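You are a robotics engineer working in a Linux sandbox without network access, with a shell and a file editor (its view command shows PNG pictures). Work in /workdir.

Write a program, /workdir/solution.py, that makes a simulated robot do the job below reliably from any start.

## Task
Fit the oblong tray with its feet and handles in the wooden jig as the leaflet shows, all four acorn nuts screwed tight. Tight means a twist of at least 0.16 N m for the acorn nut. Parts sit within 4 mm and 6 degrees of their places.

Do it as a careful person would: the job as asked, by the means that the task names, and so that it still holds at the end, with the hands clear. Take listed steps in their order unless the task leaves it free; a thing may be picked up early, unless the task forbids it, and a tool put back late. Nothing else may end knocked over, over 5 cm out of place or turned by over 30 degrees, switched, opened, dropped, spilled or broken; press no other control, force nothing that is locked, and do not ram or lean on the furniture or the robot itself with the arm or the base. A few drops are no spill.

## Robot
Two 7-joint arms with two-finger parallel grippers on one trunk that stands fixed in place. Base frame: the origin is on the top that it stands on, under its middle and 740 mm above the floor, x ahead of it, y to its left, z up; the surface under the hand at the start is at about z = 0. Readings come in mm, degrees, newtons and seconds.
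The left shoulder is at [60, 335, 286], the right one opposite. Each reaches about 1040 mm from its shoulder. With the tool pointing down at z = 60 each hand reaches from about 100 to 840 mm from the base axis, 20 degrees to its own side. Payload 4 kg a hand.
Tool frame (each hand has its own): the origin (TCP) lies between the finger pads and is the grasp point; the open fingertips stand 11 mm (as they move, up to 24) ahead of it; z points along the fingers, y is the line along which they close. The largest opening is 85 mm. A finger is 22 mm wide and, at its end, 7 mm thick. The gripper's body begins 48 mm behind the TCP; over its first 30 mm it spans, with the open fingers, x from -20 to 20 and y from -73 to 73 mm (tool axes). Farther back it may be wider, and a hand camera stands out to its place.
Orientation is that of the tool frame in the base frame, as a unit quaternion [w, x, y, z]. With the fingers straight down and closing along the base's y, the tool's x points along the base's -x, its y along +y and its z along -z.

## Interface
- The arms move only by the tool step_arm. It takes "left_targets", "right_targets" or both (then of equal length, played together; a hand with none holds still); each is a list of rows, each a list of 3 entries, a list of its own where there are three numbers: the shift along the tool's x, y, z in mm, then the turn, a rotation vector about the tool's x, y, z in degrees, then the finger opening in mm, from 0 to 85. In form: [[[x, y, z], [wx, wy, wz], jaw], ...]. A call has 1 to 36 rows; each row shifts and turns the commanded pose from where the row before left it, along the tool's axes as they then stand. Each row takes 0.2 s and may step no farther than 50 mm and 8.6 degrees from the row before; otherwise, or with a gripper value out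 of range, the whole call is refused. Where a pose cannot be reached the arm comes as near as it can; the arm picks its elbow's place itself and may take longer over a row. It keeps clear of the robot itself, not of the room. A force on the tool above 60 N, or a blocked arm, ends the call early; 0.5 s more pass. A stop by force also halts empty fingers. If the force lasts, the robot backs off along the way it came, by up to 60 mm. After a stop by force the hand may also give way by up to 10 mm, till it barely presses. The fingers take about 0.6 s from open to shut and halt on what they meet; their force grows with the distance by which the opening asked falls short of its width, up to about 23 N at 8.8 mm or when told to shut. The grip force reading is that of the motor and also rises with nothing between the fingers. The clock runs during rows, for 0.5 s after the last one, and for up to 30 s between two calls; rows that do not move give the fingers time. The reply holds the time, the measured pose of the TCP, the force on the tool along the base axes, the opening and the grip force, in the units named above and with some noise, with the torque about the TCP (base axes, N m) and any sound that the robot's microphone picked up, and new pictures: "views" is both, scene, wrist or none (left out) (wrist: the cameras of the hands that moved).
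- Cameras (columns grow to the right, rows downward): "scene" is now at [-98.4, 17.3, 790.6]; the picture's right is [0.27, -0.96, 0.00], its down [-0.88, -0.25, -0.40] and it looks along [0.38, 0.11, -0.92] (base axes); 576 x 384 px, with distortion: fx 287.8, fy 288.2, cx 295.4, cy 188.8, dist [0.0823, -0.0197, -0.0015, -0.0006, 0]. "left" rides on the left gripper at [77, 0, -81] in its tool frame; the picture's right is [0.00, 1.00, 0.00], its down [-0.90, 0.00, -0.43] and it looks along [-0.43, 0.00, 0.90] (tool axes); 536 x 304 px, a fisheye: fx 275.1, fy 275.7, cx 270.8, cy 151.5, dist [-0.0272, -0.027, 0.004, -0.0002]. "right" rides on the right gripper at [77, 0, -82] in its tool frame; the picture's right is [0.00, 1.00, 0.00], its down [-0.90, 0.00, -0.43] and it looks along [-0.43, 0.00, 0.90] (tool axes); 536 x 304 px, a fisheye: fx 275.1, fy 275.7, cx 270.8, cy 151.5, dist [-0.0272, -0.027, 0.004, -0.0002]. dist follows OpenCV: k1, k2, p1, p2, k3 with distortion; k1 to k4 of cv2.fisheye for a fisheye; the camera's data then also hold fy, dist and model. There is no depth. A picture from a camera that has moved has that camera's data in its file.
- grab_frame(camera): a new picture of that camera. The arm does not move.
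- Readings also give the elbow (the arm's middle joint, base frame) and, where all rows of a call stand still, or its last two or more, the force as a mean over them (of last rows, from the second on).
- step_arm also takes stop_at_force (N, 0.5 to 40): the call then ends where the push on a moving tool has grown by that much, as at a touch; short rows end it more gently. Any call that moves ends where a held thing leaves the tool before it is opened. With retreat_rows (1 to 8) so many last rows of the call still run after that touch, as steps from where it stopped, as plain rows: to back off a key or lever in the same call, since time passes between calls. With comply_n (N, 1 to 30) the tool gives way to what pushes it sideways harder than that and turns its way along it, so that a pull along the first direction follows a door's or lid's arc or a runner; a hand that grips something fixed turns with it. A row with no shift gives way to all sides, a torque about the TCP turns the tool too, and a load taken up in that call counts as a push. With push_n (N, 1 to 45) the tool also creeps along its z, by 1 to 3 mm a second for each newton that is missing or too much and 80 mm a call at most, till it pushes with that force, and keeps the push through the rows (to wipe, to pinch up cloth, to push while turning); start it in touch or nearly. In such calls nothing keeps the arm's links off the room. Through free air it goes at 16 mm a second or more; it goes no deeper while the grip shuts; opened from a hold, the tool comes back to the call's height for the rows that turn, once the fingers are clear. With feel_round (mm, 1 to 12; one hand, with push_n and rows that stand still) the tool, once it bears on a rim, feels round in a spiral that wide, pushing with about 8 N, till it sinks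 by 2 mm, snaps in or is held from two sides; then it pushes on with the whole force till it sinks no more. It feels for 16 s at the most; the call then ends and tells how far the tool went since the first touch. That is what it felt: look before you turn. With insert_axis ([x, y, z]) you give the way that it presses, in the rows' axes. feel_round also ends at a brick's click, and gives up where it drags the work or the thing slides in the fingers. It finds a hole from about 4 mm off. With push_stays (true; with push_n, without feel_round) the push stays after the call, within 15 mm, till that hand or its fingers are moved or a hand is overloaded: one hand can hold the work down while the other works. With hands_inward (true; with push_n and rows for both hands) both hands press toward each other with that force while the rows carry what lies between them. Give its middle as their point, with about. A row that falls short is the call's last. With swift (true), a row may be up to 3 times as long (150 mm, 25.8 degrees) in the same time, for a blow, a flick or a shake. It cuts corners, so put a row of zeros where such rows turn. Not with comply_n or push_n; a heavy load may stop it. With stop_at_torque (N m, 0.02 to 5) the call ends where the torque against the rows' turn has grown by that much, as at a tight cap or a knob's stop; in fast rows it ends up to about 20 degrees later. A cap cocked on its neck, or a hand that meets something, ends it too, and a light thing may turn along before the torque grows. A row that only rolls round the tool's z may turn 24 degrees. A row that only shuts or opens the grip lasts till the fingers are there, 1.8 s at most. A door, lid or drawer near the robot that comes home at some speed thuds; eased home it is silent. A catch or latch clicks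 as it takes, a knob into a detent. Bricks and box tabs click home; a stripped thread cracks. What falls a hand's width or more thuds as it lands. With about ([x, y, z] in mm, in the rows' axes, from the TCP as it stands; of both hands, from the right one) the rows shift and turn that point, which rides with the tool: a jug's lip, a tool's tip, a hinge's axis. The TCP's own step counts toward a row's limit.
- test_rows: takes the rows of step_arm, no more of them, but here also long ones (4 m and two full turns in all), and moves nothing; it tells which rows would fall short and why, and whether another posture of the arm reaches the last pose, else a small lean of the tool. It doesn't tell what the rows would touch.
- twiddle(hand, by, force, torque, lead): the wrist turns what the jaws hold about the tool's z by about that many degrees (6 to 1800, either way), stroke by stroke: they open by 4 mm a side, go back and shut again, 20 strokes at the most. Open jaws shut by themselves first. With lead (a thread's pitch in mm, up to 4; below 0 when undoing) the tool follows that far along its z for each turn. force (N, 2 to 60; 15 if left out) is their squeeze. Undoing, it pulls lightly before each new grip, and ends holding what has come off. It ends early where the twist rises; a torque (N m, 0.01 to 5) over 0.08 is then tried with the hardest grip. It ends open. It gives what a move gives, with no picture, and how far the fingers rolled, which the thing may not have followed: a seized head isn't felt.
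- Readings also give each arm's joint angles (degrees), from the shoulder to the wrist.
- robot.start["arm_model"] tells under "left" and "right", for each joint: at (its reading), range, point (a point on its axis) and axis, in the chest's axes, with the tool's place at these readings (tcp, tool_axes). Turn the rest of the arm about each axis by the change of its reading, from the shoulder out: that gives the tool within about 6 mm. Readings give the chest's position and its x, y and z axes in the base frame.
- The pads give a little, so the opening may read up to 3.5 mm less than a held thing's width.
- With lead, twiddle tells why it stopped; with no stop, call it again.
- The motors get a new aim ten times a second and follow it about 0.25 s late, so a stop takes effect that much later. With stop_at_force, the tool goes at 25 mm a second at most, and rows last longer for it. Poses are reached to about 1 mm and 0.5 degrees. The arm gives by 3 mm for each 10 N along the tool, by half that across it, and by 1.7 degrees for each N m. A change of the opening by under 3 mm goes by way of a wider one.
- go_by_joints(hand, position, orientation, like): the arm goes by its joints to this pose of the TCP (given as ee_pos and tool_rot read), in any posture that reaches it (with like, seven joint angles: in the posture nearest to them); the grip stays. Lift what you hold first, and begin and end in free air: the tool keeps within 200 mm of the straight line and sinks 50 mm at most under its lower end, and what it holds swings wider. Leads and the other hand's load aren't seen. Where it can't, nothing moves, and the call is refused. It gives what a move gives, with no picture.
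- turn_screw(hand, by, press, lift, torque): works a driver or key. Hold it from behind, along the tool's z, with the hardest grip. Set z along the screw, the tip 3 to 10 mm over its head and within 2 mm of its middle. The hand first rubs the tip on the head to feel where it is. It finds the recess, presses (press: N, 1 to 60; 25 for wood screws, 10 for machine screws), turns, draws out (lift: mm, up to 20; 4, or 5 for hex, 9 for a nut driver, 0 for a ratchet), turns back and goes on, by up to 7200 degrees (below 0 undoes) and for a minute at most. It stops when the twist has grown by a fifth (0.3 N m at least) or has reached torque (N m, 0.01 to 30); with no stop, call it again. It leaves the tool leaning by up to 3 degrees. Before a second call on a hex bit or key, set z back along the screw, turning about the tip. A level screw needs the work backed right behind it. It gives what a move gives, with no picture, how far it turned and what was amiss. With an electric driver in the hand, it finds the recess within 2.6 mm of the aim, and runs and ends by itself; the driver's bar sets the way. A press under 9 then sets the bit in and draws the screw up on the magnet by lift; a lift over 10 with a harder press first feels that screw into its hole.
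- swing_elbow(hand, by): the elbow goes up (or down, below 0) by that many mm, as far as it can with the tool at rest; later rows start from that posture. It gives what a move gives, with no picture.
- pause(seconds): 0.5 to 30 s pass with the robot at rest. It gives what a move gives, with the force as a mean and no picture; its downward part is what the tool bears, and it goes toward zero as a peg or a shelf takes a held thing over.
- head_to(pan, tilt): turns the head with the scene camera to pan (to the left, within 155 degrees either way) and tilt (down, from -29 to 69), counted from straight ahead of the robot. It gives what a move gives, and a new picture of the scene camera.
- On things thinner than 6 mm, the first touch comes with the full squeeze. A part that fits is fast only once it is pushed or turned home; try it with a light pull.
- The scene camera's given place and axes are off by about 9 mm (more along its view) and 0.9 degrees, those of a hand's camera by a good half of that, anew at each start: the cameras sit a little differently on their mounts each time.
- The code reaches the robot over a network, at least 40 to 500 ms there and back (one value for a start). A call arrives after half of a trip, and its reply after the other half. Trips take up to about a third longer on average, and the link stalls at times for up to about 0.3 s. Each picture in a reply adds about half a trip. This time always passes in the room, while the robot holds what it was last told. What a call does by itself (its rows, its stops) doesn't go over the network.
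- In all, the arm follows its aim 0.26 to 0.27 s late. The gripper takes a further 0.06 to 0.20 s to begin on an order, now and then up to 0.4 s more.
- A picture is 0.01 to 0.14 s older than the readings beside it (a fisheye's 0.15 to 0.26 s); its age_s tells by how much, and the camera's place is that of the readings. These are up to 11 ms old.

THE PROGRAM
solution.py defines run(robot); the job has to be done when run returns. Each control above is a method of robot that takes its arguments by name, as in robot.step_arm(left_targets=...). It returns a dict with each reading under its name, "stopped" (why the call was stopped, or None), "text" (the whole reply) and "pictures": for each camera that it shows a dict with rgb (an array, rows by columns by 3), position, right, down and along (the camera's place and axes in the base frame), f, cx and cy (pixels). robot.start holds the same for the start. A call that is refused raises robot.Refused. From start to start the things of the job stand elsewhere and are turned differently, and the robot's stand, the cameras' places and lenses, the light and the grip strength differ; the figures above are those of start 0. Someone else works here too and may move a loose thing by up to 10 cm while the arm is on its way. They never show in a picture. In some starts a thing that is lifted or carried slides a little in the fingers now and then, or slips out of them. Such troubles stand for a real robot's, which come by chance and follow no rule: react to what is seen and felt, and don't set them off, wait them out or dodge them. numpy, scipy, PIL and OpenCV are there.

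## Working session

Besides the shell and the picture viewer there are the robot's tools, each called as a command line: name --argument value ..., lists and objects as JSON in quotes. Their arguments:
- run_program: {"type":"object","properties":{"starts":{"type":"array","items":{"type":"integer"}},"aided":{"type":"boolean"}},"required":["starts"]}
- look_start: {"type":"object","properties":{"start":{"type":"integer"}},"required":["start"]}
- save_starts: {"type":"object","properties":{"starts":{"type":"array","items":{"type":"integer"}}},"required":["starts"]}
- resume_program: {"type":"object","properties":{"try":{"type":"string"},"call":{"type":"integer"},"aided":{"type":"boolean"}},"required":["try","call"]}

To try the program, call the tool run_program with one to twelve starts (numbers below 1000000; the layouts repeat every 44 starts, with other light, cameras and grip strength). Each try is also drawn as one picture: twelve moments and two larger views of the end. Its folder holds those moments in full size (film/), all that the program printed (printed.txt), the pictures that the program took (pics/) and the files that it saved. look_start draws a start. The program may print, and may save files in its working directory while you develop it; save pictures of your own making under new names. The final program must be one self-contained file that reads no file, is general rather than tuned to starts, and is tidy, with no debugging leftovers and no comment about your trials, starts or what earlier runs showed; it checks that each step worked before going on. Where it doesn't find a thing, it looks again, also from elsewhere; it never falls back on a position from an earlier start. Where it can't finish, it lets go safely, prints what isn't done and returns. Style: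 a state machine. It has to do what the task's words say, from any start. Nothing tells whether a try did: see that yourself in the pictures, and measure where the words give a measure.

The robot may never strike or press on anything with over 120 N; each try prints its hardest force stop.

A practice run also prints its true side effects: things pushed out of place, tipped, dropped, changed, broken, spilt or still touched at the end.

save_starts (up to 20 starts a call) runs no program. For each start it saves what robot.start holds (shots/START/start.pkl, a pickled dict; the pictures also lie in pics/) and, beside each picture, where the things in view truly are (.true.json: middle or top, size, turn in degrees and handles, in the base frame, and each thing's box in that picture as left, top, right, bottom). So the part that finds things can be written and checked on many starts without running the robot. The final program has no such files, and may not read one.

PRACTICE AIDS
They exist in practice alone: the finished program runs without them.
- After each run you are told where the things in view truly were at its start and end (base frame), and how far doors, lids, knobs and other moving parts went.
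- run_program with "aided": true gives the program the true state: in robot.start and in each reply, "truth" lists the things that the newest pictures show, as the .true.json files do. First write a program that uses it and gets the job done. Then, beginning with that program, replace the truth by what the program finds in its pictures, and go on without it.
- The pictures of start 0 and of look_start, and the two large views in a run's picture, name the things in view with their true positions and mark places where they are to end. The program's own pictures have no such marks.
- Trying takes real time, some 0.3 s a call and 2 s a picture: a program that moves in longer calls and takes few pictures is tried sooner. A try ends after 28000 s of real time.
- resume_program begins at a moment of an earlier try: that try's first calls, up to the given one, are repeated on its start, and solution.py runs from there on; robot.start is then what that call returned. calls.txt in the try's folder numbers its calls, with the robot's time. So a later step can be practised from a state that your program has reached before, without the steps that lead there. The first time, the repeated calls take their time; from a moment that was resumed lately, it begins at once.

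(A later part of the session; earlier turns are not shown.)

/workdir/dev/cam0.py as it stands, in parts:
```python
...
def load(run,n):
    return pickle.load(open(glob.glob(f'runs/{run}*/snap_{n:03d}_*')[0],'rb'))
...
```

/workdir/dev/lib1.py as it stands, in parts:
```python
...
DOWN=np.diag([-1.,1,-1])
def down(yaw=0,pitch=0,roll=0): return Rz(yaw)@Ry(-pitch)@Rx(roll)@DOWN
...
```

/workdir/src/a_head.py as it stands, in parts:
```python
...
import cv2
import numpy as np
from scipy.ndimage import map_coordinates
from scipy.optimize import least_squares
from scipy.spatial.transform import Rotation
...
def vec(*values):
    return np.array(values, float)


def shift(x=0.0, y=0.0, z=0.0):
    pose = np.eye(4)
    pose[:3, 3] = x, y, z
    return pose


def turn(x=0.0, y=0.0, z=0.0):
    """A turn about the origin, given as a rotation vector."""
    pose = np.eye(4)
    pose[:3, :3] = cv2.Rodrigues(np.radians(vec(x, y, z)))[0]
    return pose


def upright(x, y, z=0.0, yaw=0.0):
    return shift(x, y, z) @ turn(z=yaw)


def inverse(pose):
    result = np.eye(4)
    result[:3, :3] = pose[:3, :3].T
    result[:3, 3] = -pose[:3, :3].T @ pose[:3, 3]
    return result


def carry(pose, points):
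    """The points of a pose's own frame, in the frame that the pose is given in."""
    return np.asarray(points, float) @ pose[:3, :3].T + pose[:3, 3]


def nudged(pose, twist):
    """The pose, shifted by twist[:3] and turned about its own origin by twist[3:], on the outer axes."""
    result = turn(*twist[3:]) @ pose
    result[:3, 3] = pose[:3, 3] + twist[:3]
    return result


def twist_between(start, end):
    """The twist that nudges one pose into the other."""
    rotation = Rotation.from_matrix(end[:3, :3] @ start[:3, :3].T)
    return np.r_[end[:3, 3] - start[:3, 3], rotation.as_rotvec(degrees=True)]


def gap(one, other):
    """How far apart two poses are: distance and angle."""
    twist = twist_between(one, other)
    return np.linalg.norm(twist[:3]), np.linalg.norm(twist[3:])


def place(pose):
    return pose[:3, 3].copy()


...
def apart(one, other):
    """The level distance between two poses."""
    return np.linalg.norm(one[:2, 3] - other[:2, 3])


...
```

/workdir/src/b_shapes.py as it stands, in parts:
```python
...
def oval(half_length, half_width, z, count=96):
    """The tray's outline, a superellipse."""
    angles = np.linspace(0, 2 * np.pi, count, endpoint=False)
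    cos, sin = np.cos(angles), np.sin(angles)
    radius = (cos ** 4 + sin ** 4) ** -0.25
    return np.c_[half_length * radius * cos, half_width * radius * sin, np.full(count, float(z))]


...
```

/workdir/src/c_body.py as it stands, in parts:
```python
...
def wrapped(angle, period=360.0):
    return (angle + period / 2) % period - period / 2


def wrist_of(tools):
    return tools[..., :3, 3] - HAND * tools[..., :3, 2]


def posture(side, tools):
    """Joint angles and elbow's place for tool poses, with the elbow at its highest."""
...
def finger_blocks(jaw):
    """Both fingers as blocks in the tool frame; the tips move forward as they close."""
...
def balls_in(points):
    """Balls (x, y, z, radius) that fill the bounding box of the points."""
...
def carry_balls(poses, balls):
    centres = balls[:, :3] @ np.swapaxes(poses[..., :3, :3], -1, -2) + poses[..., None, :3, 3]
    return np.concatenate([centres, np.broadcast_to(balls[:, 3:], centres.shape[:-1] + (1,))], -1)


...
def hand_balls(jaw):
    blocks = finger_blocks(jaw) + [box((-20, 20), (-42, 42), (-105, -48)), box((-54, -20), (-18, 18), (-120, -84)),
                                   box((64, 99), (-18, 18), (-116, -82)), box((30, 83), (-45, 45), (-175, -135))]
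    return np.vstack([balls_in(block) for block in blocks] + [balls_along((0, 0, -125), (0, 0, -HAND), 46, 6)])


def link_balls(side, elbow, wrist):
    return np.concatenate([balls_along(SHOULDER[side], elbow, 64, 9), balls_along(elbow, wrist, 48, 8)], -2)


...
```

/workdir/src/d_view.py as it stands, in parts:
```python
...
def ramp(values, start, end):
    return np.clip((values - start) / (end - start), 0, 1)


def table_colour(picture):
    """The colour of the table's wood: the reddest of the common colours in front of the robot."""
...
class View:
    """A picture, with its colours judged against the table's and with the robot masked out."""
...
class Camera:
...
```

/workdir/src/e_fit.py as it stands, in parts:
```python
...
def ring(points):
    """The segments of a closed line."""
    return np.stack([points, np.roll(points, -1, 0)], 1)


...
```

View /workdir/tmp/m.png

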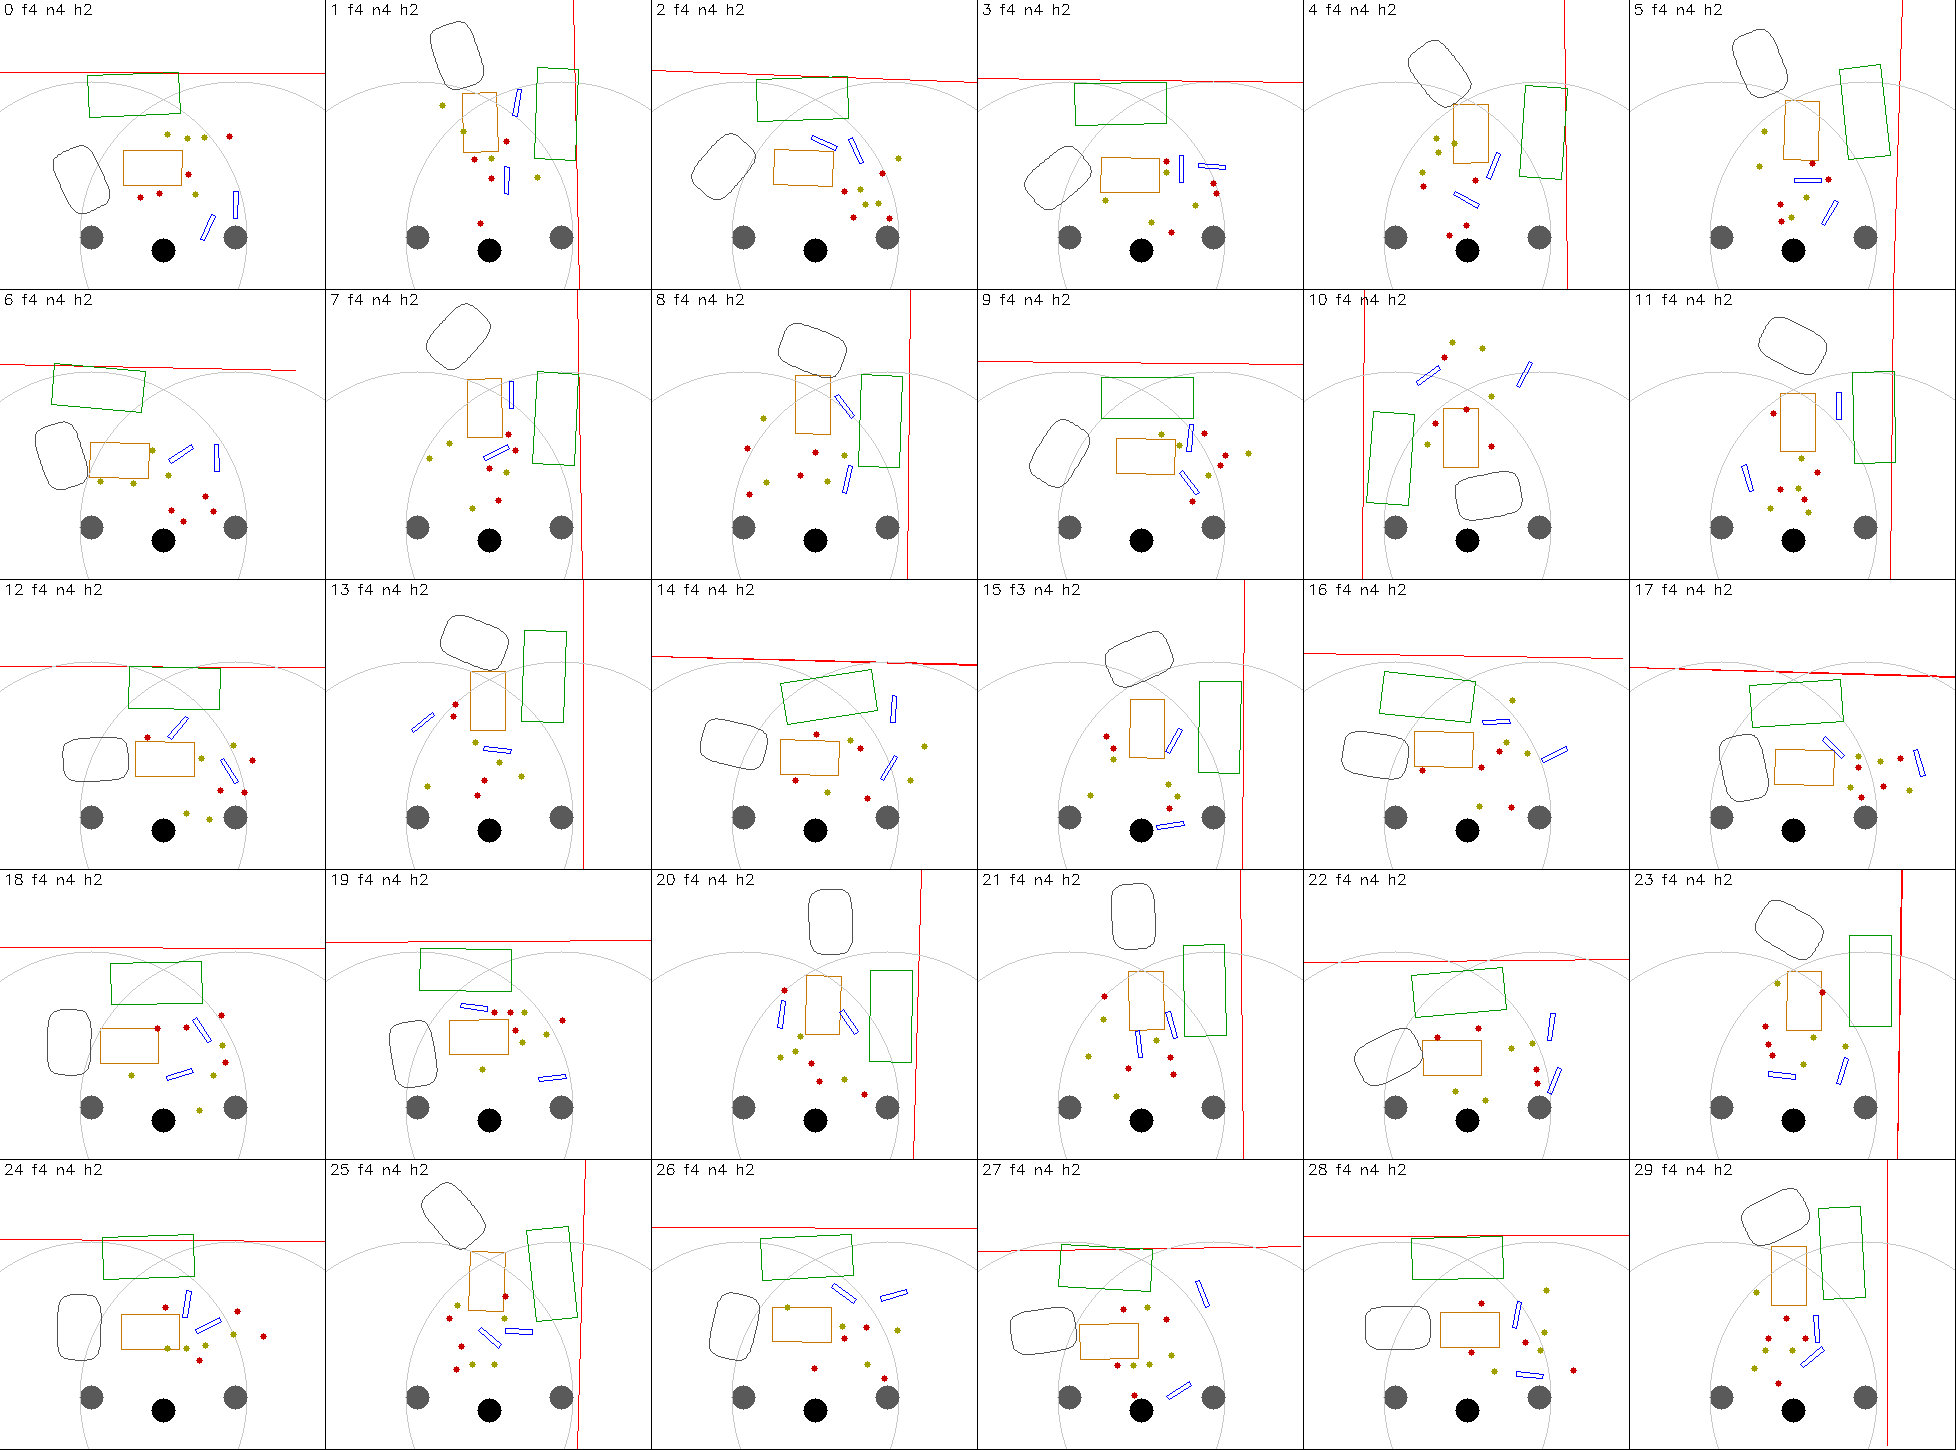

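```bash
cd /workdir; cat > src/g_bench.py <<'E'


# ---------------------------------------------------------------- what stands where

def block(low, high, frame=np.eye(4)):
    """A box, as the pose of its middle and its half sizes."""
    low, high = vec(*low), vec(*high)
    return frame @ shift(*(low + high) / 2), (high - low) / 2


def rim_block(first, last):
    run = last - first
    half = np.linalg.norm(run) / 2
    frame = upright(*(first + last) / 2, np.degrees(np.arctan2(run[1], run[0]))) @ turn(x=30)
    return block((-half, -1.5, -13), (half, 1.5, 13), frame)


# What the arms keep clear of, with a margin round the leaflet and before the wall.
BLOCKS = {
    'foot': [block((-11.5, -11.5, 0), (11.5, 11.5, 31.5)), block((-3, -3, 31), (3, 3, 47.5))],
    'nut': [block((-11, -11, 0), (11, 11, 29))],
    'handle': [block((-10, -62, 0), (10, 62, 3.5)), block((-5, -24, 0), (5, 24, 51))],
    'tray': [block((-120, -75, 0), (120, 75, 3))] + [rim_block(*ends) for ends in ring(oval(143, 93.5, 12, 20))],
    'jig': [block((-JIG_HALF[0], -JIG_HALF[1], 0), (*JIG_HALF, JIG_TOP))],
    'leaflet': [block((-228, -14, -150), (228, 40, 165), SHEET), block((-228, 0, 0), (228, 110, 200))],
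    'wall': [block((-2000, 5, 0), (2000, 500, 2000))],
    'table': [block((-2000, -2000, -100), (2000, 2000, -2))],
}


@dataclass(eq=False)
class Thing:
    kind: str
    pose: np.ndarray
    tries: int = 0      # how often picking it up has failed


@dataclass(eq=False)
class Slot:
    """A part's place in the assembly."""
    kind: str
    pose: np.ndarray
    name: str
    filled: bool = False
    tries: int = 0


SEAT_HEIGHT = {'foot': POCKET_FLOOR, 'tray': 43.0, 'handle': 46.0, 'nut': 49.7}
SYMMETRY = {'foot': 90, 'tray': 180, 'handle': 180, 'nut': 30}
TRAY_FLOOR = 3.0


def slots_of(jig):
    """The assembly's places, in the leaflet's order."""
    spots = {'foot': STUDS, 'tray': [(0, 0)], 'handle': [(STUD_X, 0), (-STUD_X, 0)], 'nut': STUDS}
    return [Slot(kind, jig @ shift(x, y, SEAT_HEIGHT[kind]), f'{kind} {number}' if kind != 'tray' else kind)
            for kind in spots for number, (x, y) in enumerate(spots[kind], 1)]


def tray_radius(tray, points):
    """Under 1 for points above or below the tray, 1 at its rim."""
    return np.sum((carry(inverse(tray), points)[..., :2] / (150, 100)) ** 4, -1) ** 0.25


@dataclass
class Bench:
    top: np.ndarray     # for each cell of the floor plan, how far it lies inside the table's edge
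    jig: np.ndarray
    leaflet: np.ndarray
    wall: np.ndarray
    loose: list = field(default_factory=list)
    slots: list = field(default_factory=list)

    def parts(self, kind=None):
        """The parts whose places are known, loose or fitted."""
        return [part for part in self.loose + [slot for slot in self.slots if slot.filled] if kind in (None, part.kind)]

    def blocks(self, without=()):
        things = [('table', np.eye(4)), ('wall', self.wall), ('leaflet', self.leaflet), ('jig', self.jig)]
        things += [(part.kind, part.pose) for part in self.parts() if part not in without]
        poses, halves = zip(*[(pose @ frame, half) for kind, pose in things for frame, half in BLOCKS[kind]])
        return np.array(poses), np.array(halves)

    def level(self, points):
        """The height of what a small part would rest on at these points."""
        on_jig = np.all(np.abs(carry(inverse(self.jig), points)[..., :2]) < JIG_HALF, -1)
        heights = np.where(on_jig, JIG_TOP, 0.0)
        for tray in self.parts('tray'):
            heights = np.where(tray_radius(tray.pose, points) < 0.95, tray.pose[2, 3] + TRAY_FLOOR, heights)
        return heights
E
cat > src/h_plan.py <<'E'


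# ---------------------------------------------------------------- planning the arms' ways

CAMERA = shift(77, 0, -81.5) @ turn(y=-25.5)    # in the tool frame; it looks along its z
CLUTTER = 68.0      # whatever lies about unseen is lower than this


def stance_of(side, tool):
    """A tool pose in terms that blend well: the wrist's bearing and distance, the tool's height, spin and lean."""
    reach = wrist_of(tool) - SHOULDER[side]
    bearing = np.degrees(np.arctan2(reach[1], reach[0]))
    *_, z, w = Rotation.from_matrix((tool @ DOWN)[:3, :3]).as_quat()
    yaw = 2 * np.degrees(np.arctan2(z, w))
    lean = twist_between(np.eye(4), turn(z=-yaw) @ tool @ DOWN)[3:5]
    roll = 180 - posture(side, tool)[0][6]
    return vec(bearing, np.hypot(*reach[:2]), tool[2, 3], roll + wrapped(OUTWARD[side] * (yaw - bearing) - roll), *lean)


def tools_at(side, stances):
    """The tool poses for stances, with the wrist kept within the arm's span."""
    bearing, distance, height, spin = stances.T[:4]
    axes = (Rotation.from_euler('z', bearing + OUTWARD[side] * spin, degrees=True)
            * Rotation.from_rotvec(np.c_[stances[:, 4:], 0 * spin], degrees=True)).as_matrix() @ DOWN[:3, :3]
    rise = height - HAND * axes[:, 2, 2] - SHOULDER[side][2]
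    distance = np.clip(distance, *(np.sqrt(np.maximum(span ** 2 - rise ** 2, 0)) for span in SPAN))
    reach = np.c_[distance * np.cos(np.radians(bearing)), distance * np.sin(np.radians(bearing)), rise]
    tools = np.tile(np.eye(4), (len(stances), 1, 1))
    tools[:, :3, :3], tools[:, :3, 3] = axes, SHOULDER[side] + reach + HAND * axes[:, :, 2]
    return tools


def travelled(tools):
    """How far along a way each of its poses lies, in rows at full speed."""
    steps = np.linalg.norm(np.diff(tools[:, :3, 3], axis=0), axis=1)
    turns = Rotation.from_matrix(tools[1:, :3, :3] @ np.swapaxes(tools[:-1, :3, :3], 1, 2)).magnitude()
    return np.r_[0, np.cumsum(np.maximum(steps / 42, np.degrees(turns) / 7.6))]


def sweep(side, stances, pace):
    """Tool poses from the first stance by way of the others, `pace` rows apart."""
    way = [stances[0]]
    for start, end in zip(stances, stances[1:]):
        shares = np.linspace(0, 1, 25)
        run = travelled(tools_at(side, start + (end - start) * shares[:, None]))
        shares = np.interp(np.linspace(0, run[-1], int(np.ceil(run[-1] / pace - 0.01)) + 1), run, shares)
        way += list(start + (end - start) * shares[1:, None])
    return tools_at(side, np.array(way))


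def strain(side, tools):
    """How near the poses bring the arm to its limits: 0 when at ease, infinite when beyond them."""
    joints = posture(side, tools)[0]
    spare = np.minimum(joints - JOINT_LOW, JOINT_HIGH - joints)[..., [0, 1, 4, 5, 6]].min(-1)
    span = np.linalg.norm(wrist_of(tools) - SHOULDER[side], axis=-1)
    spare = np.minimum(spare, np.minimum(span - SPAN[0], SPAN[1] - span) + 0.01)
    return np.where(spare < 0, np.inf, ramp(spare, 30, 0) ** 2)


@lru_cache(maxsize=None)
def part_balls(kind):
    return np.vstack([carry_balls(frame, balls_in(np.array([-half, half])))
                      for frame, half in ([block((-140, -92, 0), (140, 92, 24))] if kind == 'tray' else BLOCKS[kind])])


class Space:
    """The room that one arm has to move in."""

    def __init__(self, side, blocks, robot_balls):
        self.side, self.robot_balls = side, robot_balls
        self.frames, self.halves = blocks

    def to_blocks(self, centres, chosen=slice(None)):
        frames, halves = self.frames[chosen], self.halves[chosen]
        axes = frames[:, :3, :3]
        local = (centres @ np.hstack(axes)).reshape(centres.shape[:-1] + (-1, 3)) - (frames[:, None, :3, 3] @ axes)[:, 0]
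        return np.sqrt(np.sum(np.maximum(np.abs(local) - halves, 0) ** 2, -1))

    def room(self, tools, balls):
        """For each tool pose, the least distance from the arm, with these balls on its tool, to anything else."""
        hand = carry_balls(tools, balls)
        links = link_balls(self.side, posture(self.side, tools)[1], wrist_of(tools))
        near = self.to_blocks(tools[:, :3, 3]).min(0) < np.linalg.norm(balls[:, :3], axis=1).max()
        large = self.halves.max(1) > 150
        outer = np.concatenate([hand, links[:, 9:]], 1)
        between = cdist(outer[..., :3].reshape(-1, 3), self.robot_balls[:, :3]) - self.robot_balls[:, 3]
        return np.min([np.min(self.to_blocks(hand[..., :3], near | large).min(-1) - hand[..., 3], 1),
                       np.min(self.to_blocks(links[:, 3:, :3], large).min(-1) - links[:, 3:, 3], 1),
                       np.min(between.min(1).reshape(outer.shape[:2]) - outer[..., 3], 1)], 0)

    def cost(self, stops, balls):
        """How awkward each candidate is, infinite if it can't be done; stops[n, k] is its k-th pose."""
        costs = strain(self.side, stops).max(1)
        able = np.isfinite(costs)
        if able.any():
            room = self.room(stops[able].reshape(-1, 4, 4), balls).reshape(-1, stops.shape[1]).min(1)
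            costs[able] += np.where(room < 0.5, np.inf, 3 * ramp(room, 9, 0) ** 2)
        return costs

    def routes(self, start, end, balls, pace, level=False):
        """Free ways between two tool poses, the plainest first: up, across and down.  `level` keeps the lean."""
        ends = [stance_of(self.side, tool) for tool in (start, end)]
        lowest = [np.min(carry_balls(tool, balls) @ (0, 0, 1, -1)) for tool in (start, end)]
        needed = min(8.0, self.room(np.array([start, end]), balls).min() - 1)
        for lift, distance in itertools.product((0, 45, 110, 200, 300), (None, 420, 560, 330)):
            first, last = (stance + (0, 0, max(0, CLUTTER + lift - low), 0, 0, 0) for stance, low in zip(ends, lowest))
            detour = [vec(stance[0], distance, *stance[2:4], *stance[4:] * level) for stance in (first, last) if distance]
            stances = [ends[0], first, *detour, last, ends[1]]
            tools = sweep(self.side, stances, 0.3)
            joints = posture(self.side, tools)[0]
            low, high = np.minimum(JOINT_LOW - 3, joints[0] - 1), np.maximum(JOINT_HIGH + 3, joints[0] + 1)
            if (np.all((joints > low) & (joints < high)) and np.all(np.abs(np.diff(joints, axis=0)) < 25)
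                    and self.room(tools, balls).min() > needed):
                yield [*sweep(self.side, stances, pace)[1:-1], end]


def viewpoints(target, distances, yaws=range(0, 360, 30), elevations=(64.5, 50, 80, 38)):
    """Tool poses whose camera looks at the target, and how far each is from the first choices."""
    choices = list(itertools.product(enumerate(distances), enumerate(elevations), yaws))
    tools = [shift(*target) @ turn(z=yaw) @ turn(y=elevation - 90) @ DOWN @ shift(z=-distance) @ inverse(CAMERA)
             for (_, distance), (_, elevation), yaw in choices]
    return np.array(tools), np.array([0.8 * far + 0.5 * steep for (far, _), (steep, _), _ in choices])
E
cat > src/i_arm.py <<'E'


# ---------------------------------------------------------------- moving the arms

class Mishap(Exception):
    """A step that didn't work out; its text says why."""


def line(start, end, step, turn_step=7.6):
    """Poses on the straight way to the end, at most `step` and `turn_step` apart."""
    distance, angle = gap(start, end)
    count = int(np.ceil(max(distance / step, angle / turn_step, 1e-3)))
    twist = twist_between(start, end)
    return [nudged(start, twist * (n + 1) / count) for n in range(count)]


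def rows_of(start, poses, jaws):
    rows = []
    for before, after, jaw in zip([start, *poses], poses, jaws):
        twist = twist_between(np.eye(4), inverse(before) @ after).round(4)
        rows.append([twist[:3].tolist(), twist[3:].tolist(), float(jaw)])
    return rows


class Arm:
    """One arm: `aim` is where it settles for what it was last told, `load` the part in its fingers, in the tool frame."""

    def __init__(self, rig, side):
        self.rig, self.side = rig, side
        self.aim, self.jaw, self.load = self.tool, min(self.width, OPEN), None
        self.samples = 0
        self.home = upright(340, 330 * OUTWARD[side], 450, 180) @ DOWN

    def read(self, name):
        return self.rig.reading[f'{self.side}_{name}']

    @property
    def tool(self):
        w, *xyz = self.read('tool_rot')
        pose = shift(*self.read('ee_pos'))
        pose[:3, :3] = Rotation.from_quat([*xyz, w]).as_matrix()
        return pose

    @property
    def width(self):
        return float(np.clip(self.read('gripper_width'), 0, OPEN))

    def tool_balls(self, jaw=None):
        """Balls on the tool: the hand and what it holds."""
        balls = hand_balls(round(self.width if jaw is None else jaw))
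        return np.vstack([balls, carry_balls(self.load.pose, part_balls(self.load.kind))]) if self.load else balls

    def links(self):
        return link_balls(self.side, vec(*self.read('elbow')), wrist_of(self.tool))

    def resume(self):
        """Takes up the measured pose as the aim, after a call that didn't end where it was told."""
        self.aim, self.samples = self.tool, 0

    def play(self, poses, jaws=None, **options):
        """Runs through the poses, a row each; returns why it stopped early, or None."""
        jaws = [self.jaw] * len(poses) if jaws is None else jaws
        for first in range(0, len(poses), 36):
            chunk = poses[first:first + 36]
            rows = rows_of(self.aim, chunk, jaws[first:])
            reply = self.rig.call('step_arm', **{f'{self.side}_targets': rows}, **options)
            distance, angle = gap(self.aim, chunk[-1])
            self.aim, self.jaw = chunk[-1], rows[-1][2]
            short = any('out of reach' in key for key in reply)
            if reply['stopped'] or short or 'push_n' in options:
                self.resume()
                return reply['stopped'] or ('out of reach' if short else None)
            self.samples = 1 if distance > 45 or angle > 15 else min(self.samples + 1, 3)
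        self.aim = nudged(self.aim, twist_between(self.aim, self.tool) / self.samples)
        return None

    def glide(self, end, step=20.0, **options):
        return self.play(line(self.aim, end, step, min(7.6, step / 2)), **options)

    def grip(self, jaw):
        self.rig.call('step_arm', **{f'{self.side}_targets': rows_of(self.aim, [self.aim], [jaw])})
        self.jaw = jaw

    def manages(self, poses):
        """Whether the robot itself expects to follow these poses."""
        poses = poses[::-1][::len(poses) // 36 + 1][::-1]
        reply = self.rig.call('test_rows', **{f'{self.side}_targets': rows_of(self.aim, poses, [self.jaw] * 36)})
        return not any('fall short' in key for key in reply)

    def raise_elbow(self):
        """Brings the elbow back to the top of its swing, where the plans expect it."""
        best = posture(self.side, self.tool)[1]
        if np.linalg.norm(best - self.read('elbow')) > 60:
            self.rig.call('swing_elbow', hand=self.side, by=float(best[2] - self.read('elbow')[2]))

    def unwind(self):
        """From any posture in free air: up, and by the joints to the resting place."""
        stance = stance_of(self.side, self.tool)
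        self.glide(tools_at(self.side, np.array([[*stance[:2], max(stance[2], 380), *stance[3:]]]))[0], 35)
        x, y, z, w = Rotation.from_matrix(self.home[:3, :3]).as_quat().tolist()
        self.rig.call('go_by_joints', hand=self.side, position=place(self.home).tolist(), orientation=[w, x, y, z],
                      like=posture(self.side, self.home)[0].tolist())
        self.resume()


class Rig:
    """The link to the robot: its latest readings, its arms and its cameras."""

    def __init__(self, robot):
        self.robot, self.reading = robot, dict(robot.start)
        self.arms = [Arm(self, side) for side in SIDES]
        self.cameras = {name: Camera(table_colour(picture)) for name, picture in robot.start['pictures'].items()}

    def call(self, control, **arguments):
        try:
            reply = getattr(self.robot, control)(**arguments)
        except self.robot.Refused as refusal:
            raise Mishap(f'{control} was refused: {refusal}') from refusal
        self.reading.update(reply)
        return reply

    def other(self, arm):
        return self.arms[arm is self.arms[0]]

    def view_of(self, name, picture):
        balls, blocks = [TRUNK], []
        for arm in self.arms:
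            balls.append(arm.links())
            if arm.side == name:
                blocks = [carry(arm.tool, corners) for corners in finger_blocks(arm.width)]
            else:
                balls.append(carry_balls(arm.tool, hand_balls(round(arm.width))))
        return View(picture, self.cameras[name], np.vstack(balls), blocks)

    def look(self, name):
        """A new view from that camera, once the arms have come to rest."""
        self.call('pause', seconds=0.7)
        return self.view_of(name, self.call('grab_frame', camera=name)['pictures'][name])
E
sed -i 's/^from scipy.ndimage import map_coordinates$//; s/^from scipy.optimize import least_squares$/from scipy.spatial.distance import cdist/' src/a_head.py; python3 - <<'E'
s=open('/workdir/src/a_head.py').read().replace("import numpy as np\n\nfrom scipy","import numpy as np\nfrom scipy"); open('/workdir/src/a_head.py','w').write(s)
E
head -14 src/a_head.py; grep -h -o "hand would fall short[^\"]\{0,300\}" -r runs/*/printed.txt | sort | uniq -c | sort -rn | head; cat runs/024_start0/printed.txt | cut -c1-400 | head -40
```

```text
"""Fits the footed tray together in its jig: four feet, the tray, two handles, four acorn nuts.

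Lengths are in mm and angles in degrees.  A pose is a 4 x 4 matrix in the base frame.
"""
import itertools
from dataclasses import dataclass, field
from functools import cached_property, lru_cache

import cv2
import numpy as np
from scipy.spatial.distance import cdist
from scipy.spatial.transform import Rotation


      1 hand would fall short: row 5, 6 (row 5: joint 4 at its end (1 is at the shoulder); short by 45.0 mm and 0.0 degrees; no clear posture reaches the last pose from here)', 'left hand would fall short': 'row 5, 6 (row 5: joint 4 at its end (1 is at the shoulder); short by 45.0 mm and 0.0 degrees; no clear posture reaches th
0 arrive mean [-0.16 -0.21  0.11  0.22 -0.09  0.09] rms [0.86 0.57 0.85 0.27 0.18 0.18] max xy 2.03
1 pause 0 mean [-0.2  -0.23  0.03  0.22 -0.06  0.14] rms [0.62 0.5  0.86 0.25 0.12 0.18] max xy 1.4
1 pause 1 mean [-0.2  -0.23  0.04  0.22 -0.06  0.14] rms [0.62 0.5  0.84 0.25 0.12 0.18] max xy 1.4
1 pause 2 mean [-0.21 -0.23  0.03  0.22 -0.06  0.14] rms [0.64 0.49 0.86 0.25 0.12 0.18] max xy 1.4
1 pause 3 mean [-0.22 -0.23  0.03  0.22 -0.06  0.14] rms [0.65 0.5  0.86 0.25 0.12 0.18] max xy 1.4
1 pause 4 mean [-0.2  -0.23  0.04  0.22 -0.06  0.14] rms [0.63 0.49 0.84 0.25 0.12 0.18] max xy 1.34
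2 slow 1 mean [-0.13 -0.07  0.13  0.2  -0.04  0.14] rms [0.31 0.64 0.58 0.23 0.12 0.18] max xy 1.25
3 slow .3 mean [ 0.04 -0.01  0.02  0.21 -0.06  0.13] rms [0.43 0.54 0.84 0.24 0.11 0.19] max xy 1.38
4 slow force mean [ 0.01  0.05 -0.26  0.2  -0.04  0.12] rms [0.51 0.43 0.61 0.23 0.12 0.19] max xy 1.18
5 spiral in mean [ 0.24 -0.22  0.01  0.22 -0.06  0.12] rms [0.51 0.53 0.45 0.25 0.12 0.19] max xy 1.12
6 pause mean [ 0.26 -0.22  0.04  0.22 -0.06  0.13] rms [0.54 0.53 0.48 0.25 0.12 0.19] max xy 1.22
```

```bash
cd /workdir; grep -l "87.5\|roll" dev/e*.py; for f in dev/e11.py dev/e12.py dev/e13.py; do echo "== $f"; cat $f | cut -c1-220; done; for r in 011 012 013; do echo == $r; cut -c1-260 runs/${r}_start0/printed.txt | head -40; done
```

```text
dev/e15.py
dev/e16.py
dev/e17.py
dev/e18.py
dev/e19.py
dev/e9.py
== dev/e11.py
def run(robot):
    b=Bot(robot); h='left'; b.jaw[h]=0
    def tt(cam='right'):
        b.snap(cam,'t')
        t=[t for t in b.truth if 'oblong' in t['name']][0]; print('      tray',t['centre'],t['yaw'],t['tilt'],t['foot_top_z']); return t
    b.grip(h,14); b.show(h,'open'); tt()
    p,R=b.pose(h); b.to(h,p-35*R[:,2],R,step=5,stop_at_force=4); b.show(h,'back'); tt()
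    b.by(h,[-20,0,100]); b.to('right',[450,-520,330],down(-60)); b.show('right')
    b.to(h,[330,0,220],down(-45)); b.to(h,[208,-333,150],down(0),jaw=45); b.show(h); print(b.last['left_joint angles'],b.last['left_elbow'])
    b.fine(h,[208,-333,90],down(-1)); b.snap(h,'pre'); b.tell('handle')
    b.fine(h,[208,-333,44],down(-1)); b.snap(h,'at'); b.grip(h,0); b.show(h,'grip'); b.tell('handle')
    b.by(h,[0,0,100],step=20,still=3); b.show(h,'lift'); b.snap(h,'held'); b.tell('handle')
    b.to(h,[380,-52,140],down(0)); b.fine(h,[379.1+.5,-52,44+62],down(0)); b.show(h); b.snap(h,'over'); b.tell('handle')
    b.by(h,[0,0,-22],step=0.7,stop_at_force=3); b.show(h,'down'); b.snap(h,'down'); b.tell('handle'); b.tell('foot')
== dev/e12.py
def run(robot):
    b=Bot(robot); h='right'
    b.by('left',[-20,0,100]); b.to('left',[350,400,300],down(-20))
    b.to(h,[400,-200,250],down(-30)); b.to(h,[330,-333,150],down(0),jaw=45); b.show(h); print(b.last['right_joint angles'],b.last['right_elbow'])
    R=down(-1,-22); p=A(208,-333,44)
    b.fine(h,p-50*R[:,2],R); b.snap(h,'pre'); b.tell('handle'); print(b.last['right_joint angles'],b.last['right_elbow'])
    b.fine(h,p,R); b.snap(h,'at'); b.grip(h,0); b.show(h,'grip'); b.tell('handle'); print(b.last['right_joint angles'],b.last['right_elbow'])
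    b.by(h,[40,0,100],step=20,still=3); b.show(h,'lift'); b.snap(h,'held'); b.tell('handle')
    R=down(0,-22)
    b.to(h,[380,-52,140],R); b.fine(h,[379.1+.5,-52,44+62],R); b.show(h); b.snap(h,'over'); b.tell('handle')
    b.by(h,[0,0,-22],step=0.7,stop_at_force=3); b.show(h,'down'); b.snap(h,'down'); b.tell('handle'); b.tell('foot')
== dev/e13.py
def run(robot):
    b=Bot(robot); h='right'
    b.grip(h,25); b.show(h); b.by(h,[0,0,70],step=10); b.snap(h,'released'); b.tell('handle')
    R=down(0)
    b.to(h,[520,-188,150],R,jaw=45); b.fine(h,[520,-188,70],R); b.snap(h,'nutpre')
    b.fine(h,[520,-188,27.5],R); b.grip(h,0); b.show(h,'grip'); b.snap(h,'nutgrip')
    b.by(h,[0,0,110],step=20,still=3); b.show(h,'lift'); b.snap(h,'nutheld'); b.tell('nut')
    b.to(h,[431.5,-52,140],R); b.fine(h,[431.5,-52,27.5+62],R); b.snap(h,'nutover'); b.tell('nut')
    b.by(h,[0,0,-14],step=0.7,stop_at_force=3); b.show(h,'down'); b.snap(h,'down'); b.tell('nut'); b.tell('foot')
== 011
   fine 0 [-0.12 -0.11 -0.24]
at 33 [ 1.1  -0.05  0.17] t 115.0 l [369.6, 285.8, 26.8] [33.2 -0.1 24.9] F [1.3, 0.8, 1.2] T [0.0, -0.03, 0.01] w 12.8 0.1
      tray [326.0, 377.0, 12.0] 25.0 0 [0.0, 24.0]
grip t 116.3 l [369.6, 285.6, 26.4] [32.5 -0.  24.9] F [-0.5, -1.1, -0.7] T [-0.36, -0.12, 0.02] w 3.6 19.6
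lift t 118.8 l [367.8, 285.3, 87.1] [32.8 -0.2 24.9] F [-0.1, 0.3, -4.1] T [-0.36, -0.19, -0.04] w 3.6 19.3
      tray [324.0, 377.0, 74.0] 25.0 1 [60.0, 88.0]
level t 120.3 l [368.7, 285.6, 87.0] [38.1 -0.2 24.9] F [1.0, -0.2, -4.0] T [-0.35, -0.17, 0.0] w 3.6 20.0
      tray [324.0, 378.0, 83.0] 25.0 6 [61.0, 106.0]
wait t 140.9 l [368.7, 285.6, 86.9] [38.1 -0.2 24.9] F [0.4, 0.0, -3.5] T [-0.32, -0.18, 0.01] w 3.6 19.9
      tray [324.0, 378.0, 83.0] 25.0 6 [61.0, 105.0]
wait t 161.6 l [368.7, 285.6, 87.0] [38.1 -0.2 24.9] F [0.4, 1.3, -3.2] T [-0.35, -0.14, -0.01] w 3.6 19.5
      tray [324.0, 378.0, 83.0] 25.0 6 [61.0, 106.0]
   fine 0 [0.24 0.11 0.39]
at 25 [ 0.43 -0.21  0.15] t 170.7 l [365.7, 288.3, 27.4] [25.  0. 25.] F [-0.3, -0.3, 0.1] T [0.01, 0.02, 0.01] w 13.5 0.1
      tray [324.0, 377.0, 12.0] 25.0 0 [0.0, 24.0]
grip t 172.2 l [365.7, 288.4, 27.4] [25.6  0.  25. ] F [0.5, 0.2, 0.3] T [0.29, 0.14, -0.02] w 2.4 18.5
lift t 174.9 l [366.0, 287.8, 86.1] [25.   0.1 25. ] F [0.3, -0.1, -4.6] T [-0.33, -0.13, 0.02] w 2.4 18.3
      tray [324.0, 378.0, 66.0] 25.0 3 [48.0, 85.0]
level t 176.6 l [366.4, 288.0, 87.0] [38.  -0.1 25.1] F [-0.7, -0.1, -4.0] T [-0.33, -0.15, 0.0] w 2.9 18.6
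      tray [323.0, 380.0, 89.0] 25.0 9 [61.0, 117.0]
wait t 197.3 l [366.4, 288.1, 87.1] [38.  -0.1 25.1] F [0.4, -0.2, -4.0] T [-0.34, -0.15, 0.03] w 2.9 18.5
      tray [323.0, 380.0, 89.0] 25.0 9 [61.0, 117.0]
wait t 217.9 l [366.4, 288.1, 87.1] [38.  -0.1 25.1] F [-0.7, 0.1, -3.4] T [-0.35, -0.15, 0.01] w 2.9 18.9
      tray [323.0, 380.0, 89.0] 25.0 9 [61.0, 116.0]
   fine 1 [-0.83  0.01 -0.12]
at 15 [ 1.18 -0.82 -0.08] t 229.5 l [365.0, 292.8, 28.1] [14.8  0.  25. ] F [0.7, 1.6, 0.5] T [0.01, -0.01, -0.06] w 13.1 0.1
      tray [323.0, 380.0, 12.0] 25.0 0 [0.0, 24.0]
grip t 230.6 l [365.2, 292.7, 28.1] [15.5 -0.  25. ] F [-0.6, -0.1, 0.9] T [0.36, 0.18, -0.06] w 6.0 22.1
lift t 233.1 l [364.7, 293.0, 88.4] [14.7 -0.2 25.1] F [0.2, 0.0, -3.8] T [-0.28, -0.12, 0.04] w 2.3 18.1
      tray [324.0, 378.0, 50.0] 25.0 14 [14.0, 86.0]
level t 235.0 l [364.6, 292.5, 88.1] [38.   0.  25.2] F [0.4, 0.5, -3.8] T [-0.34, -0.2, 0.01] w 3.2 18.9
      tray [320.0, 385.0, 87.0] 25.0 8 [62.0, 113.0]
wait t 255.7 l [364.6, 292.5, 88.1] [37.9  0.1 25.1] F [0.0, -0.1, -3.5] T [-0.37, -0.19, -0.02] w 3.2 19.4
      tray [320.0, 385.0, 87.0] 25.0 7 [62.0, 112.0]
wait t 276.3 l [364.6, 292.5, 88.1] [37.9  0.1 25.1] F [-0.5, 0.1, -4.6] T [-0.38, -0.14, 0.01] w 3.2 19.4
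      tray [320.0, 385.0, 87.0] 25.0 7 [62.0, 111.0]
   fine 1 [-0.27  0.22 -1.12]
at 40 [ 1.3  -0.22  0.51] t 287.8 l [367.8, 288.5, 25.9] [40.4 -0.  25.1] F [-0.4, -0.8, 1.8] T [-0.02, -0.06, 0.04] w 13.0 0.0
      tray [323.0, 382.0, 12.0] 25.0 0 [0.0, 24.0]
grip t 289.0 l [367.8, 288.5, 25.6] [39.3  0.1 25.1] F [0.1, -1.8, 0.2] T [-0.35, -0.11, 0.05] w 5.2 21.9
== 012
   fine 0 [-0.1  0.2 -0.3]
 t 416.5 l [277.4, 48.5, 96.3] [ 33.2  -0.1 -90.1] F [0.1, 0.0, -3.7] T [0.05, 0.4, 0.03] w 3.7 20.1
      tray [380.0, 48.0, 82.0] -90.0 0 [69.0, 94.0]
   fine 5 [-0.4  0.  -0.3]
 t 425.8 l [276.9, 50.5, 89.6] [ 33.    0.  -90.2] F [0.4, 1.3, -3.2] T [0.0, 0.41, -0.01] w 3.7 19.9
      tray [379.0, 50.0, 74.0] -90.0 0 [62.0, 87.0]
down t 429.1 l [276.8, 50.3, 81.2] [ 33.   -0.2 -90. ] F [0.5, -0.5, -3.1] T [0.0, 0.39, -0.01] w 3.7 20.0
      tray [379.0, 50.0, 66.0] -90.0 0 [53.0, 79.0]
    tray foot [432.0, 152.0, 35.0] -90.0 0 [11.0, 58.0]
    tray foot [328.0, 152.0, 35.0] 90.0 0 [11.0, 58.0]
    tray foot [432.0, -52.0, 35.0] -90.0 0 [11.0, 58.0]
    tray foot [328.0, -52.0, 35.0] -180.0 0 [11.0, 58.0]
   STOP stopped in row 18 (left hand): the force on the tool changed by as much as was asked; the commanded pose now lies on the row's lin
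down t 433.7 l [276.4, 50.6, 69.3] [ 33.    0.  -90.2] F [0.0, 1.0, -3.7] T [-0.01, 0.36, 0.04] w 3.4 19.5
      tray [379.0, 50.0, 56.0] -90.0 1 [42.0, 70.0]
    tray foot [432.0, 152.0, 35.0] -90.0 0 [11.0, 58.0]
    tray foot [328.0, 152.0, 35.0] 90.0 0 [11.0, 58.0]
    tray foot [432.0, -52.0, 35.0] -90.0 0 [11.0, 58.0]
    tray foot [328.0, -52.0, 35.0] -180.0 0 [11.0, 58.0]
== 013
open t 435.3 l [277.5, 50.6, 70.1] [ 33.    0.  -90.2] F [0.1, -0.7, -0.4] T [0.01, -0.02, 0.01] w 14.4 0.1
      tray [380.0, 50.0, 55.0] -90.0 0 [43.0, 67.0]
back t 437.9 l [257.5, 50.3, 99.3] [ 33.   -0.2 -90. ] F [0.0, 0.4, -0.9] T [-0.01, -0.02, -0.01] w 14.4 0.0
      tray [380.0, 50.0, 55.0] -90.0 0 [43.0, 67.0]
 t 444.1 r [450.4, -520.2, 329.0] [  0.    0.2 -60.3] F [0.0, 0.5, 0.8] T [0.0, -0.01, 0.02] w 39.9 0.0
    {'left hand out of reach, approached as far as the arm can': 'row 10 (row 10: the arm would meet the other arm; short by 29.0 mm and 3.0 degrees)'}
 t 448.9 l [218.9, -307.6, 156.8] [-0.1  0.1 -3.2] F [0.2, -0.1, 0.4] T [-0.02, 0.02, 0.01] w 44.7 0.1
[69.4, 57.2, -19.9, 44.2, 16.7, 80.5, 100.0] [187.3, -1.1, 513.9]
    {'left hand out of reach, approached as far as the arm can': 'row 1 (row 1: the arm would meet the other arm; short by 33.0 mm and 1.0 degrees)'}
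    {'left hand out of reach, approached as far as the arm can': 'row 1 (row 1: the arm would meet the other arm; short by 20.0 mm and 1.0 degrees)'}
    {'left hand out of reach, approached as far as the arm can': 'row 1 (row 1: the arm would meet the other arm; short by 20.0 mm and 1.0 degrees)'}
    {'left hand out of reach, approached as far as the arm can': 'row 1 (row 1: the arm would meet the other arm; short by 20.0 mm and 1.0 degrees)'}
    {'left hand out of reach, approached as far as the arm can': 'row 1 (row 1: the arm would meet the other arm; short by 20.0 mm and 1.0 degrees)'}
    {'left hand out of reach, approached as far as the arm can': 'row 1 (row 1: the arm would meet the other arm; short by 20.0 mm and 1.0 degrees)'}
    {'left hand out of reach, approached as far as the arm can': 'row 1 (row 1: the arm would meet the other arm; short by 20.0 mm and 1.0 degrees)'}
   fine 5 [-10.5 -24.3 -63. ]
    tray handle [105.0, -205.0, 25.0] -114.0 0 [0.0, 51.0]
    tray handle [208.0, -333.0, 25.0] 89.0 0 [0.0, 51.0]
    {'left hand out of reach, approached as far as the arm can': 'row 1 (row 1: the arm would meet the other arm; short by 39.0 mm and 1.0 degrees)'}
    {'left hand out of reach, approached as far as the arm can': 'row 1 (row 1: the arm would meet the other arm; short by 33.0 mm and 1.0 degrees)'}
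    {'left hand out of reach, approached as far as the arm can': "row 2 (row 2: the arm would meet the robot's body; short by 15.0 mm and 0.0 degrees)"}
    {'left hand out of reach, approached as far as the arm can': "row 1 (row 1: the arm would meet the robot's body; short by 36.0 mm and 1.0 degrees)"}
    {'left hand out of reach, approached as far as the arm can': "row 1 (row 1: the arm would meet the robot's body; short by 37.0 mm and 1.0 degrees)"}
    {'left hand out of reach, approached as far as the arm can': "row 1 (row 1: the arm would meet the robot's body; short by 35.0 mm and 1.0 degrees)"}
    {'left hand out of reach, approached as far as the arm can': "row 1 (row 1: the arm would meet the robot's body; short by 34.0 mm and 1.0 degrees)"}
   fine 5 [ -5.1 -12.8 -57.9]
grip t 463.9 l [213.1, -320.2, 101.8] [-0.2  0.1 -2.3] F [-0.3, -0.1, -0.3] T [0.02, 0.01, 0.01] w 0.0 18.5
    tray handle [105.0, -205.0, 25.0] -114.0 0 [0.0, 51.0]
    tray handle [208.0, -333.0, 25.0] 89.0 0 [0.0, 51.0]
    {'left hand out of reach, approached as far as the arm can': 'row 1 (row 1: the arm would meet the other arm; short by 16.0 mm and 0.0 degrees)'}
lift t 464.8 l [213.5, -320.3, 105.3] [-0.2  0.1 -2.3] F [0.5, -0.8, 0.5] T [0.02, 0.04, 0.02] w 0.0 18.6
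    tray handle [105.0, -205.0, 25.0] -114.0 0 [0.0, 51.0]
    tray handle [208.0, -333.0, 25.0] 89.0 0 [0.0, 51.0]
   fine 5 [-0.3  0.4  0.1]
 t 476.4 l [379.9, -52.4, 105.9] [ 0.1 -0.3 -0.2] F [-0.3, 0.6, -0.4] T [0.04, 0.02, 0.0] w 0.0 18.5
    tray handle [105.0, -205.0, 25.0] -114.0 0 [0.0, 51.0]
    tray handle [208.0, -333.0, 25.0] 89.0 0 [0.0, 51.0]
down t 483.7 l [379.8, -52.5, 84.4] [ 0.1 -0.3 -0.2] F [0.2, 0.3, -0.9] T [-0.07, 0.03, -0.01] w 0.0 19.0
    tray handle [105.0, -205.0, 25.0] -114.0 0 [0.0, 51.0]
    tray handle [208.0, -333.0, 25.0] 89.0 0 [0.0, 51.0]
```

```bash
cd /workdir; ls -la src; cat dev/e9.py | cut -c1-200 | head -30; cat dev/e15.py | cut -c1-200 | head -40
```

```text
total 68
drwxr-xr-x  2 agent agent 4096 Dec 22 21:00 .
drwxr-xr-x 11 agent agent 4096 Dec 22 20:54 ..
-rw-r--r--  1 agent agent 2322 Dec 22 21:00 a_head.py
-rw-r--r--  1 agent agent 2845 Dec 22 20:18 b_shapes.py
-rw-r--r--  1 agent agent 4302 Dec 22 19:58 c_body.py
-rw-r--r--  1 agent agent 7252 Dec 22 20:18 d_view.py
-rw-r--r--  1 agent agent 7649 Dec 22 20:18 e_fit.py
-rw-r--r--  1 agent agent 4818 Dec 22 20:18 f_find.py
-rw-r--r--  1 agent agent 3603 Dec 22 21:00 g_bench.py
-rw-r--r--  1 agent agent 6937 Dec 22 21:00 h_plan.py
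-rw-r--r--  1 agent agent 6018 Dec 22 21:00 i_arm.py
def run(robot):
    b=Bot(robot); h='left'
    T=A(326,377,0); u=Rz(25)@A(1,0,0); v=Rz(25)@A(0,1,0)
    def tt():
        t=[t for t in b.truth if 'oblong' in t['name']][0]; print('      tray',t['centre'],t['yaw'],t['tilt'],t['foot_top_z'])
    for roll,tz,ty in((33,6.5,-87.5),(25,5.5,-87.5),(15,5,-88),(40,7,-87.5),(28,5.5,-87.5)):
        t=[t for t in b.truth if 'oblong' in t['name']][0]; T=A(*t['centre'][:2],0)
        R=down(25,0,roll); z=R[:,2]
        tip=T+ty*v+A(0,0,tz); p=tip-24*z
        b.to(h,p-40*z+A(0,0,30),R,jaw=13); b.to(h,p-40*z,R); b.fine(h,p-6*z,R,n=2); b.to(h,p,R,step=2,stop_at_force=5); b.show(h,f'at {roll} {b.pose(h)[0]-p}'); tt()
        b.grip(h,0); b.show(h,'grip')
        b.by(h,[0,0,60],step=10,still=3); b.show(h,'lift'); tt()
        b.to(h,b.cmd[h][0],down(25,0,38),still=3); b.show(h,'level'); tt()
        for i in range(2): b.up(robot.pause(seconds=20)); b.show(h,'wait'); tt()
        if roll==28: break
        b.to(h,p+A(0,0,2),R,step=10); b.grip(h,15); b.to(h,p-40*z,R)
    R=down(-90,0,38); b.by(h,[0,0,30])
    b.to(h,[379-103,50,64+30],R,step=20,astep=5); b.show(h,'over'); tt()
    h='right'
    for yaw,el,d in((-180,64.5,230),(-90,64.5,260),(-135,64.5,230)):
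        p,R=campose([379,50,75],d,yaw,el); b.to(h,p+A(0,0,30),down(max(yaw,-135))); b.to(h,p,R,still=6); b.show(h); b.snap(h,'tray'); tt()
    b.snap('left','own')
def run(robot):
    b=Bot(robot); h='right'; b.jaw[h]=0
    def nut():
        b.snap(h,'n'); s=''
        for t in b.truth:
            if ('nut' in t['name'] or 'foot' in t['name']) and np.hypot(t['centre'][0]-432,t['centre'][1]+52)<30: s+=f"   {t['name']} {t['centre']} {t['yaw']} {t['tilt']} {t['foot_top_z']}"
        print(s)
    p,R=b.pose(h)
    b.to(h,p,down(-48),astep=16,push_n=2) if 0 else None
    def roll(a,n,jaw,dz=0): return [[[0,0,dz/n],[0,0,a/n],jaw]]*n
    o=b.up(robot.step_arm(right_targets=roll(48,3,0))); b.show(h,'first'); nut()
    for i in range(40):
        o=b.up(robot.step_arm(right_targets=roll(0,1,30)+roll(-96,4,30)+[[[0,0,0.2],[0,0,0],30]]+roll(0,1,0)))
        o=b.up(robot.step_arm(right_targets=roll(96,8,0),stop_at_torque=0.12)); b.show(h,f'stroke {i}')
        if i%4==0 or o['stopped']: nut()
        if o['stopped']: print(o['stopped']); break
```

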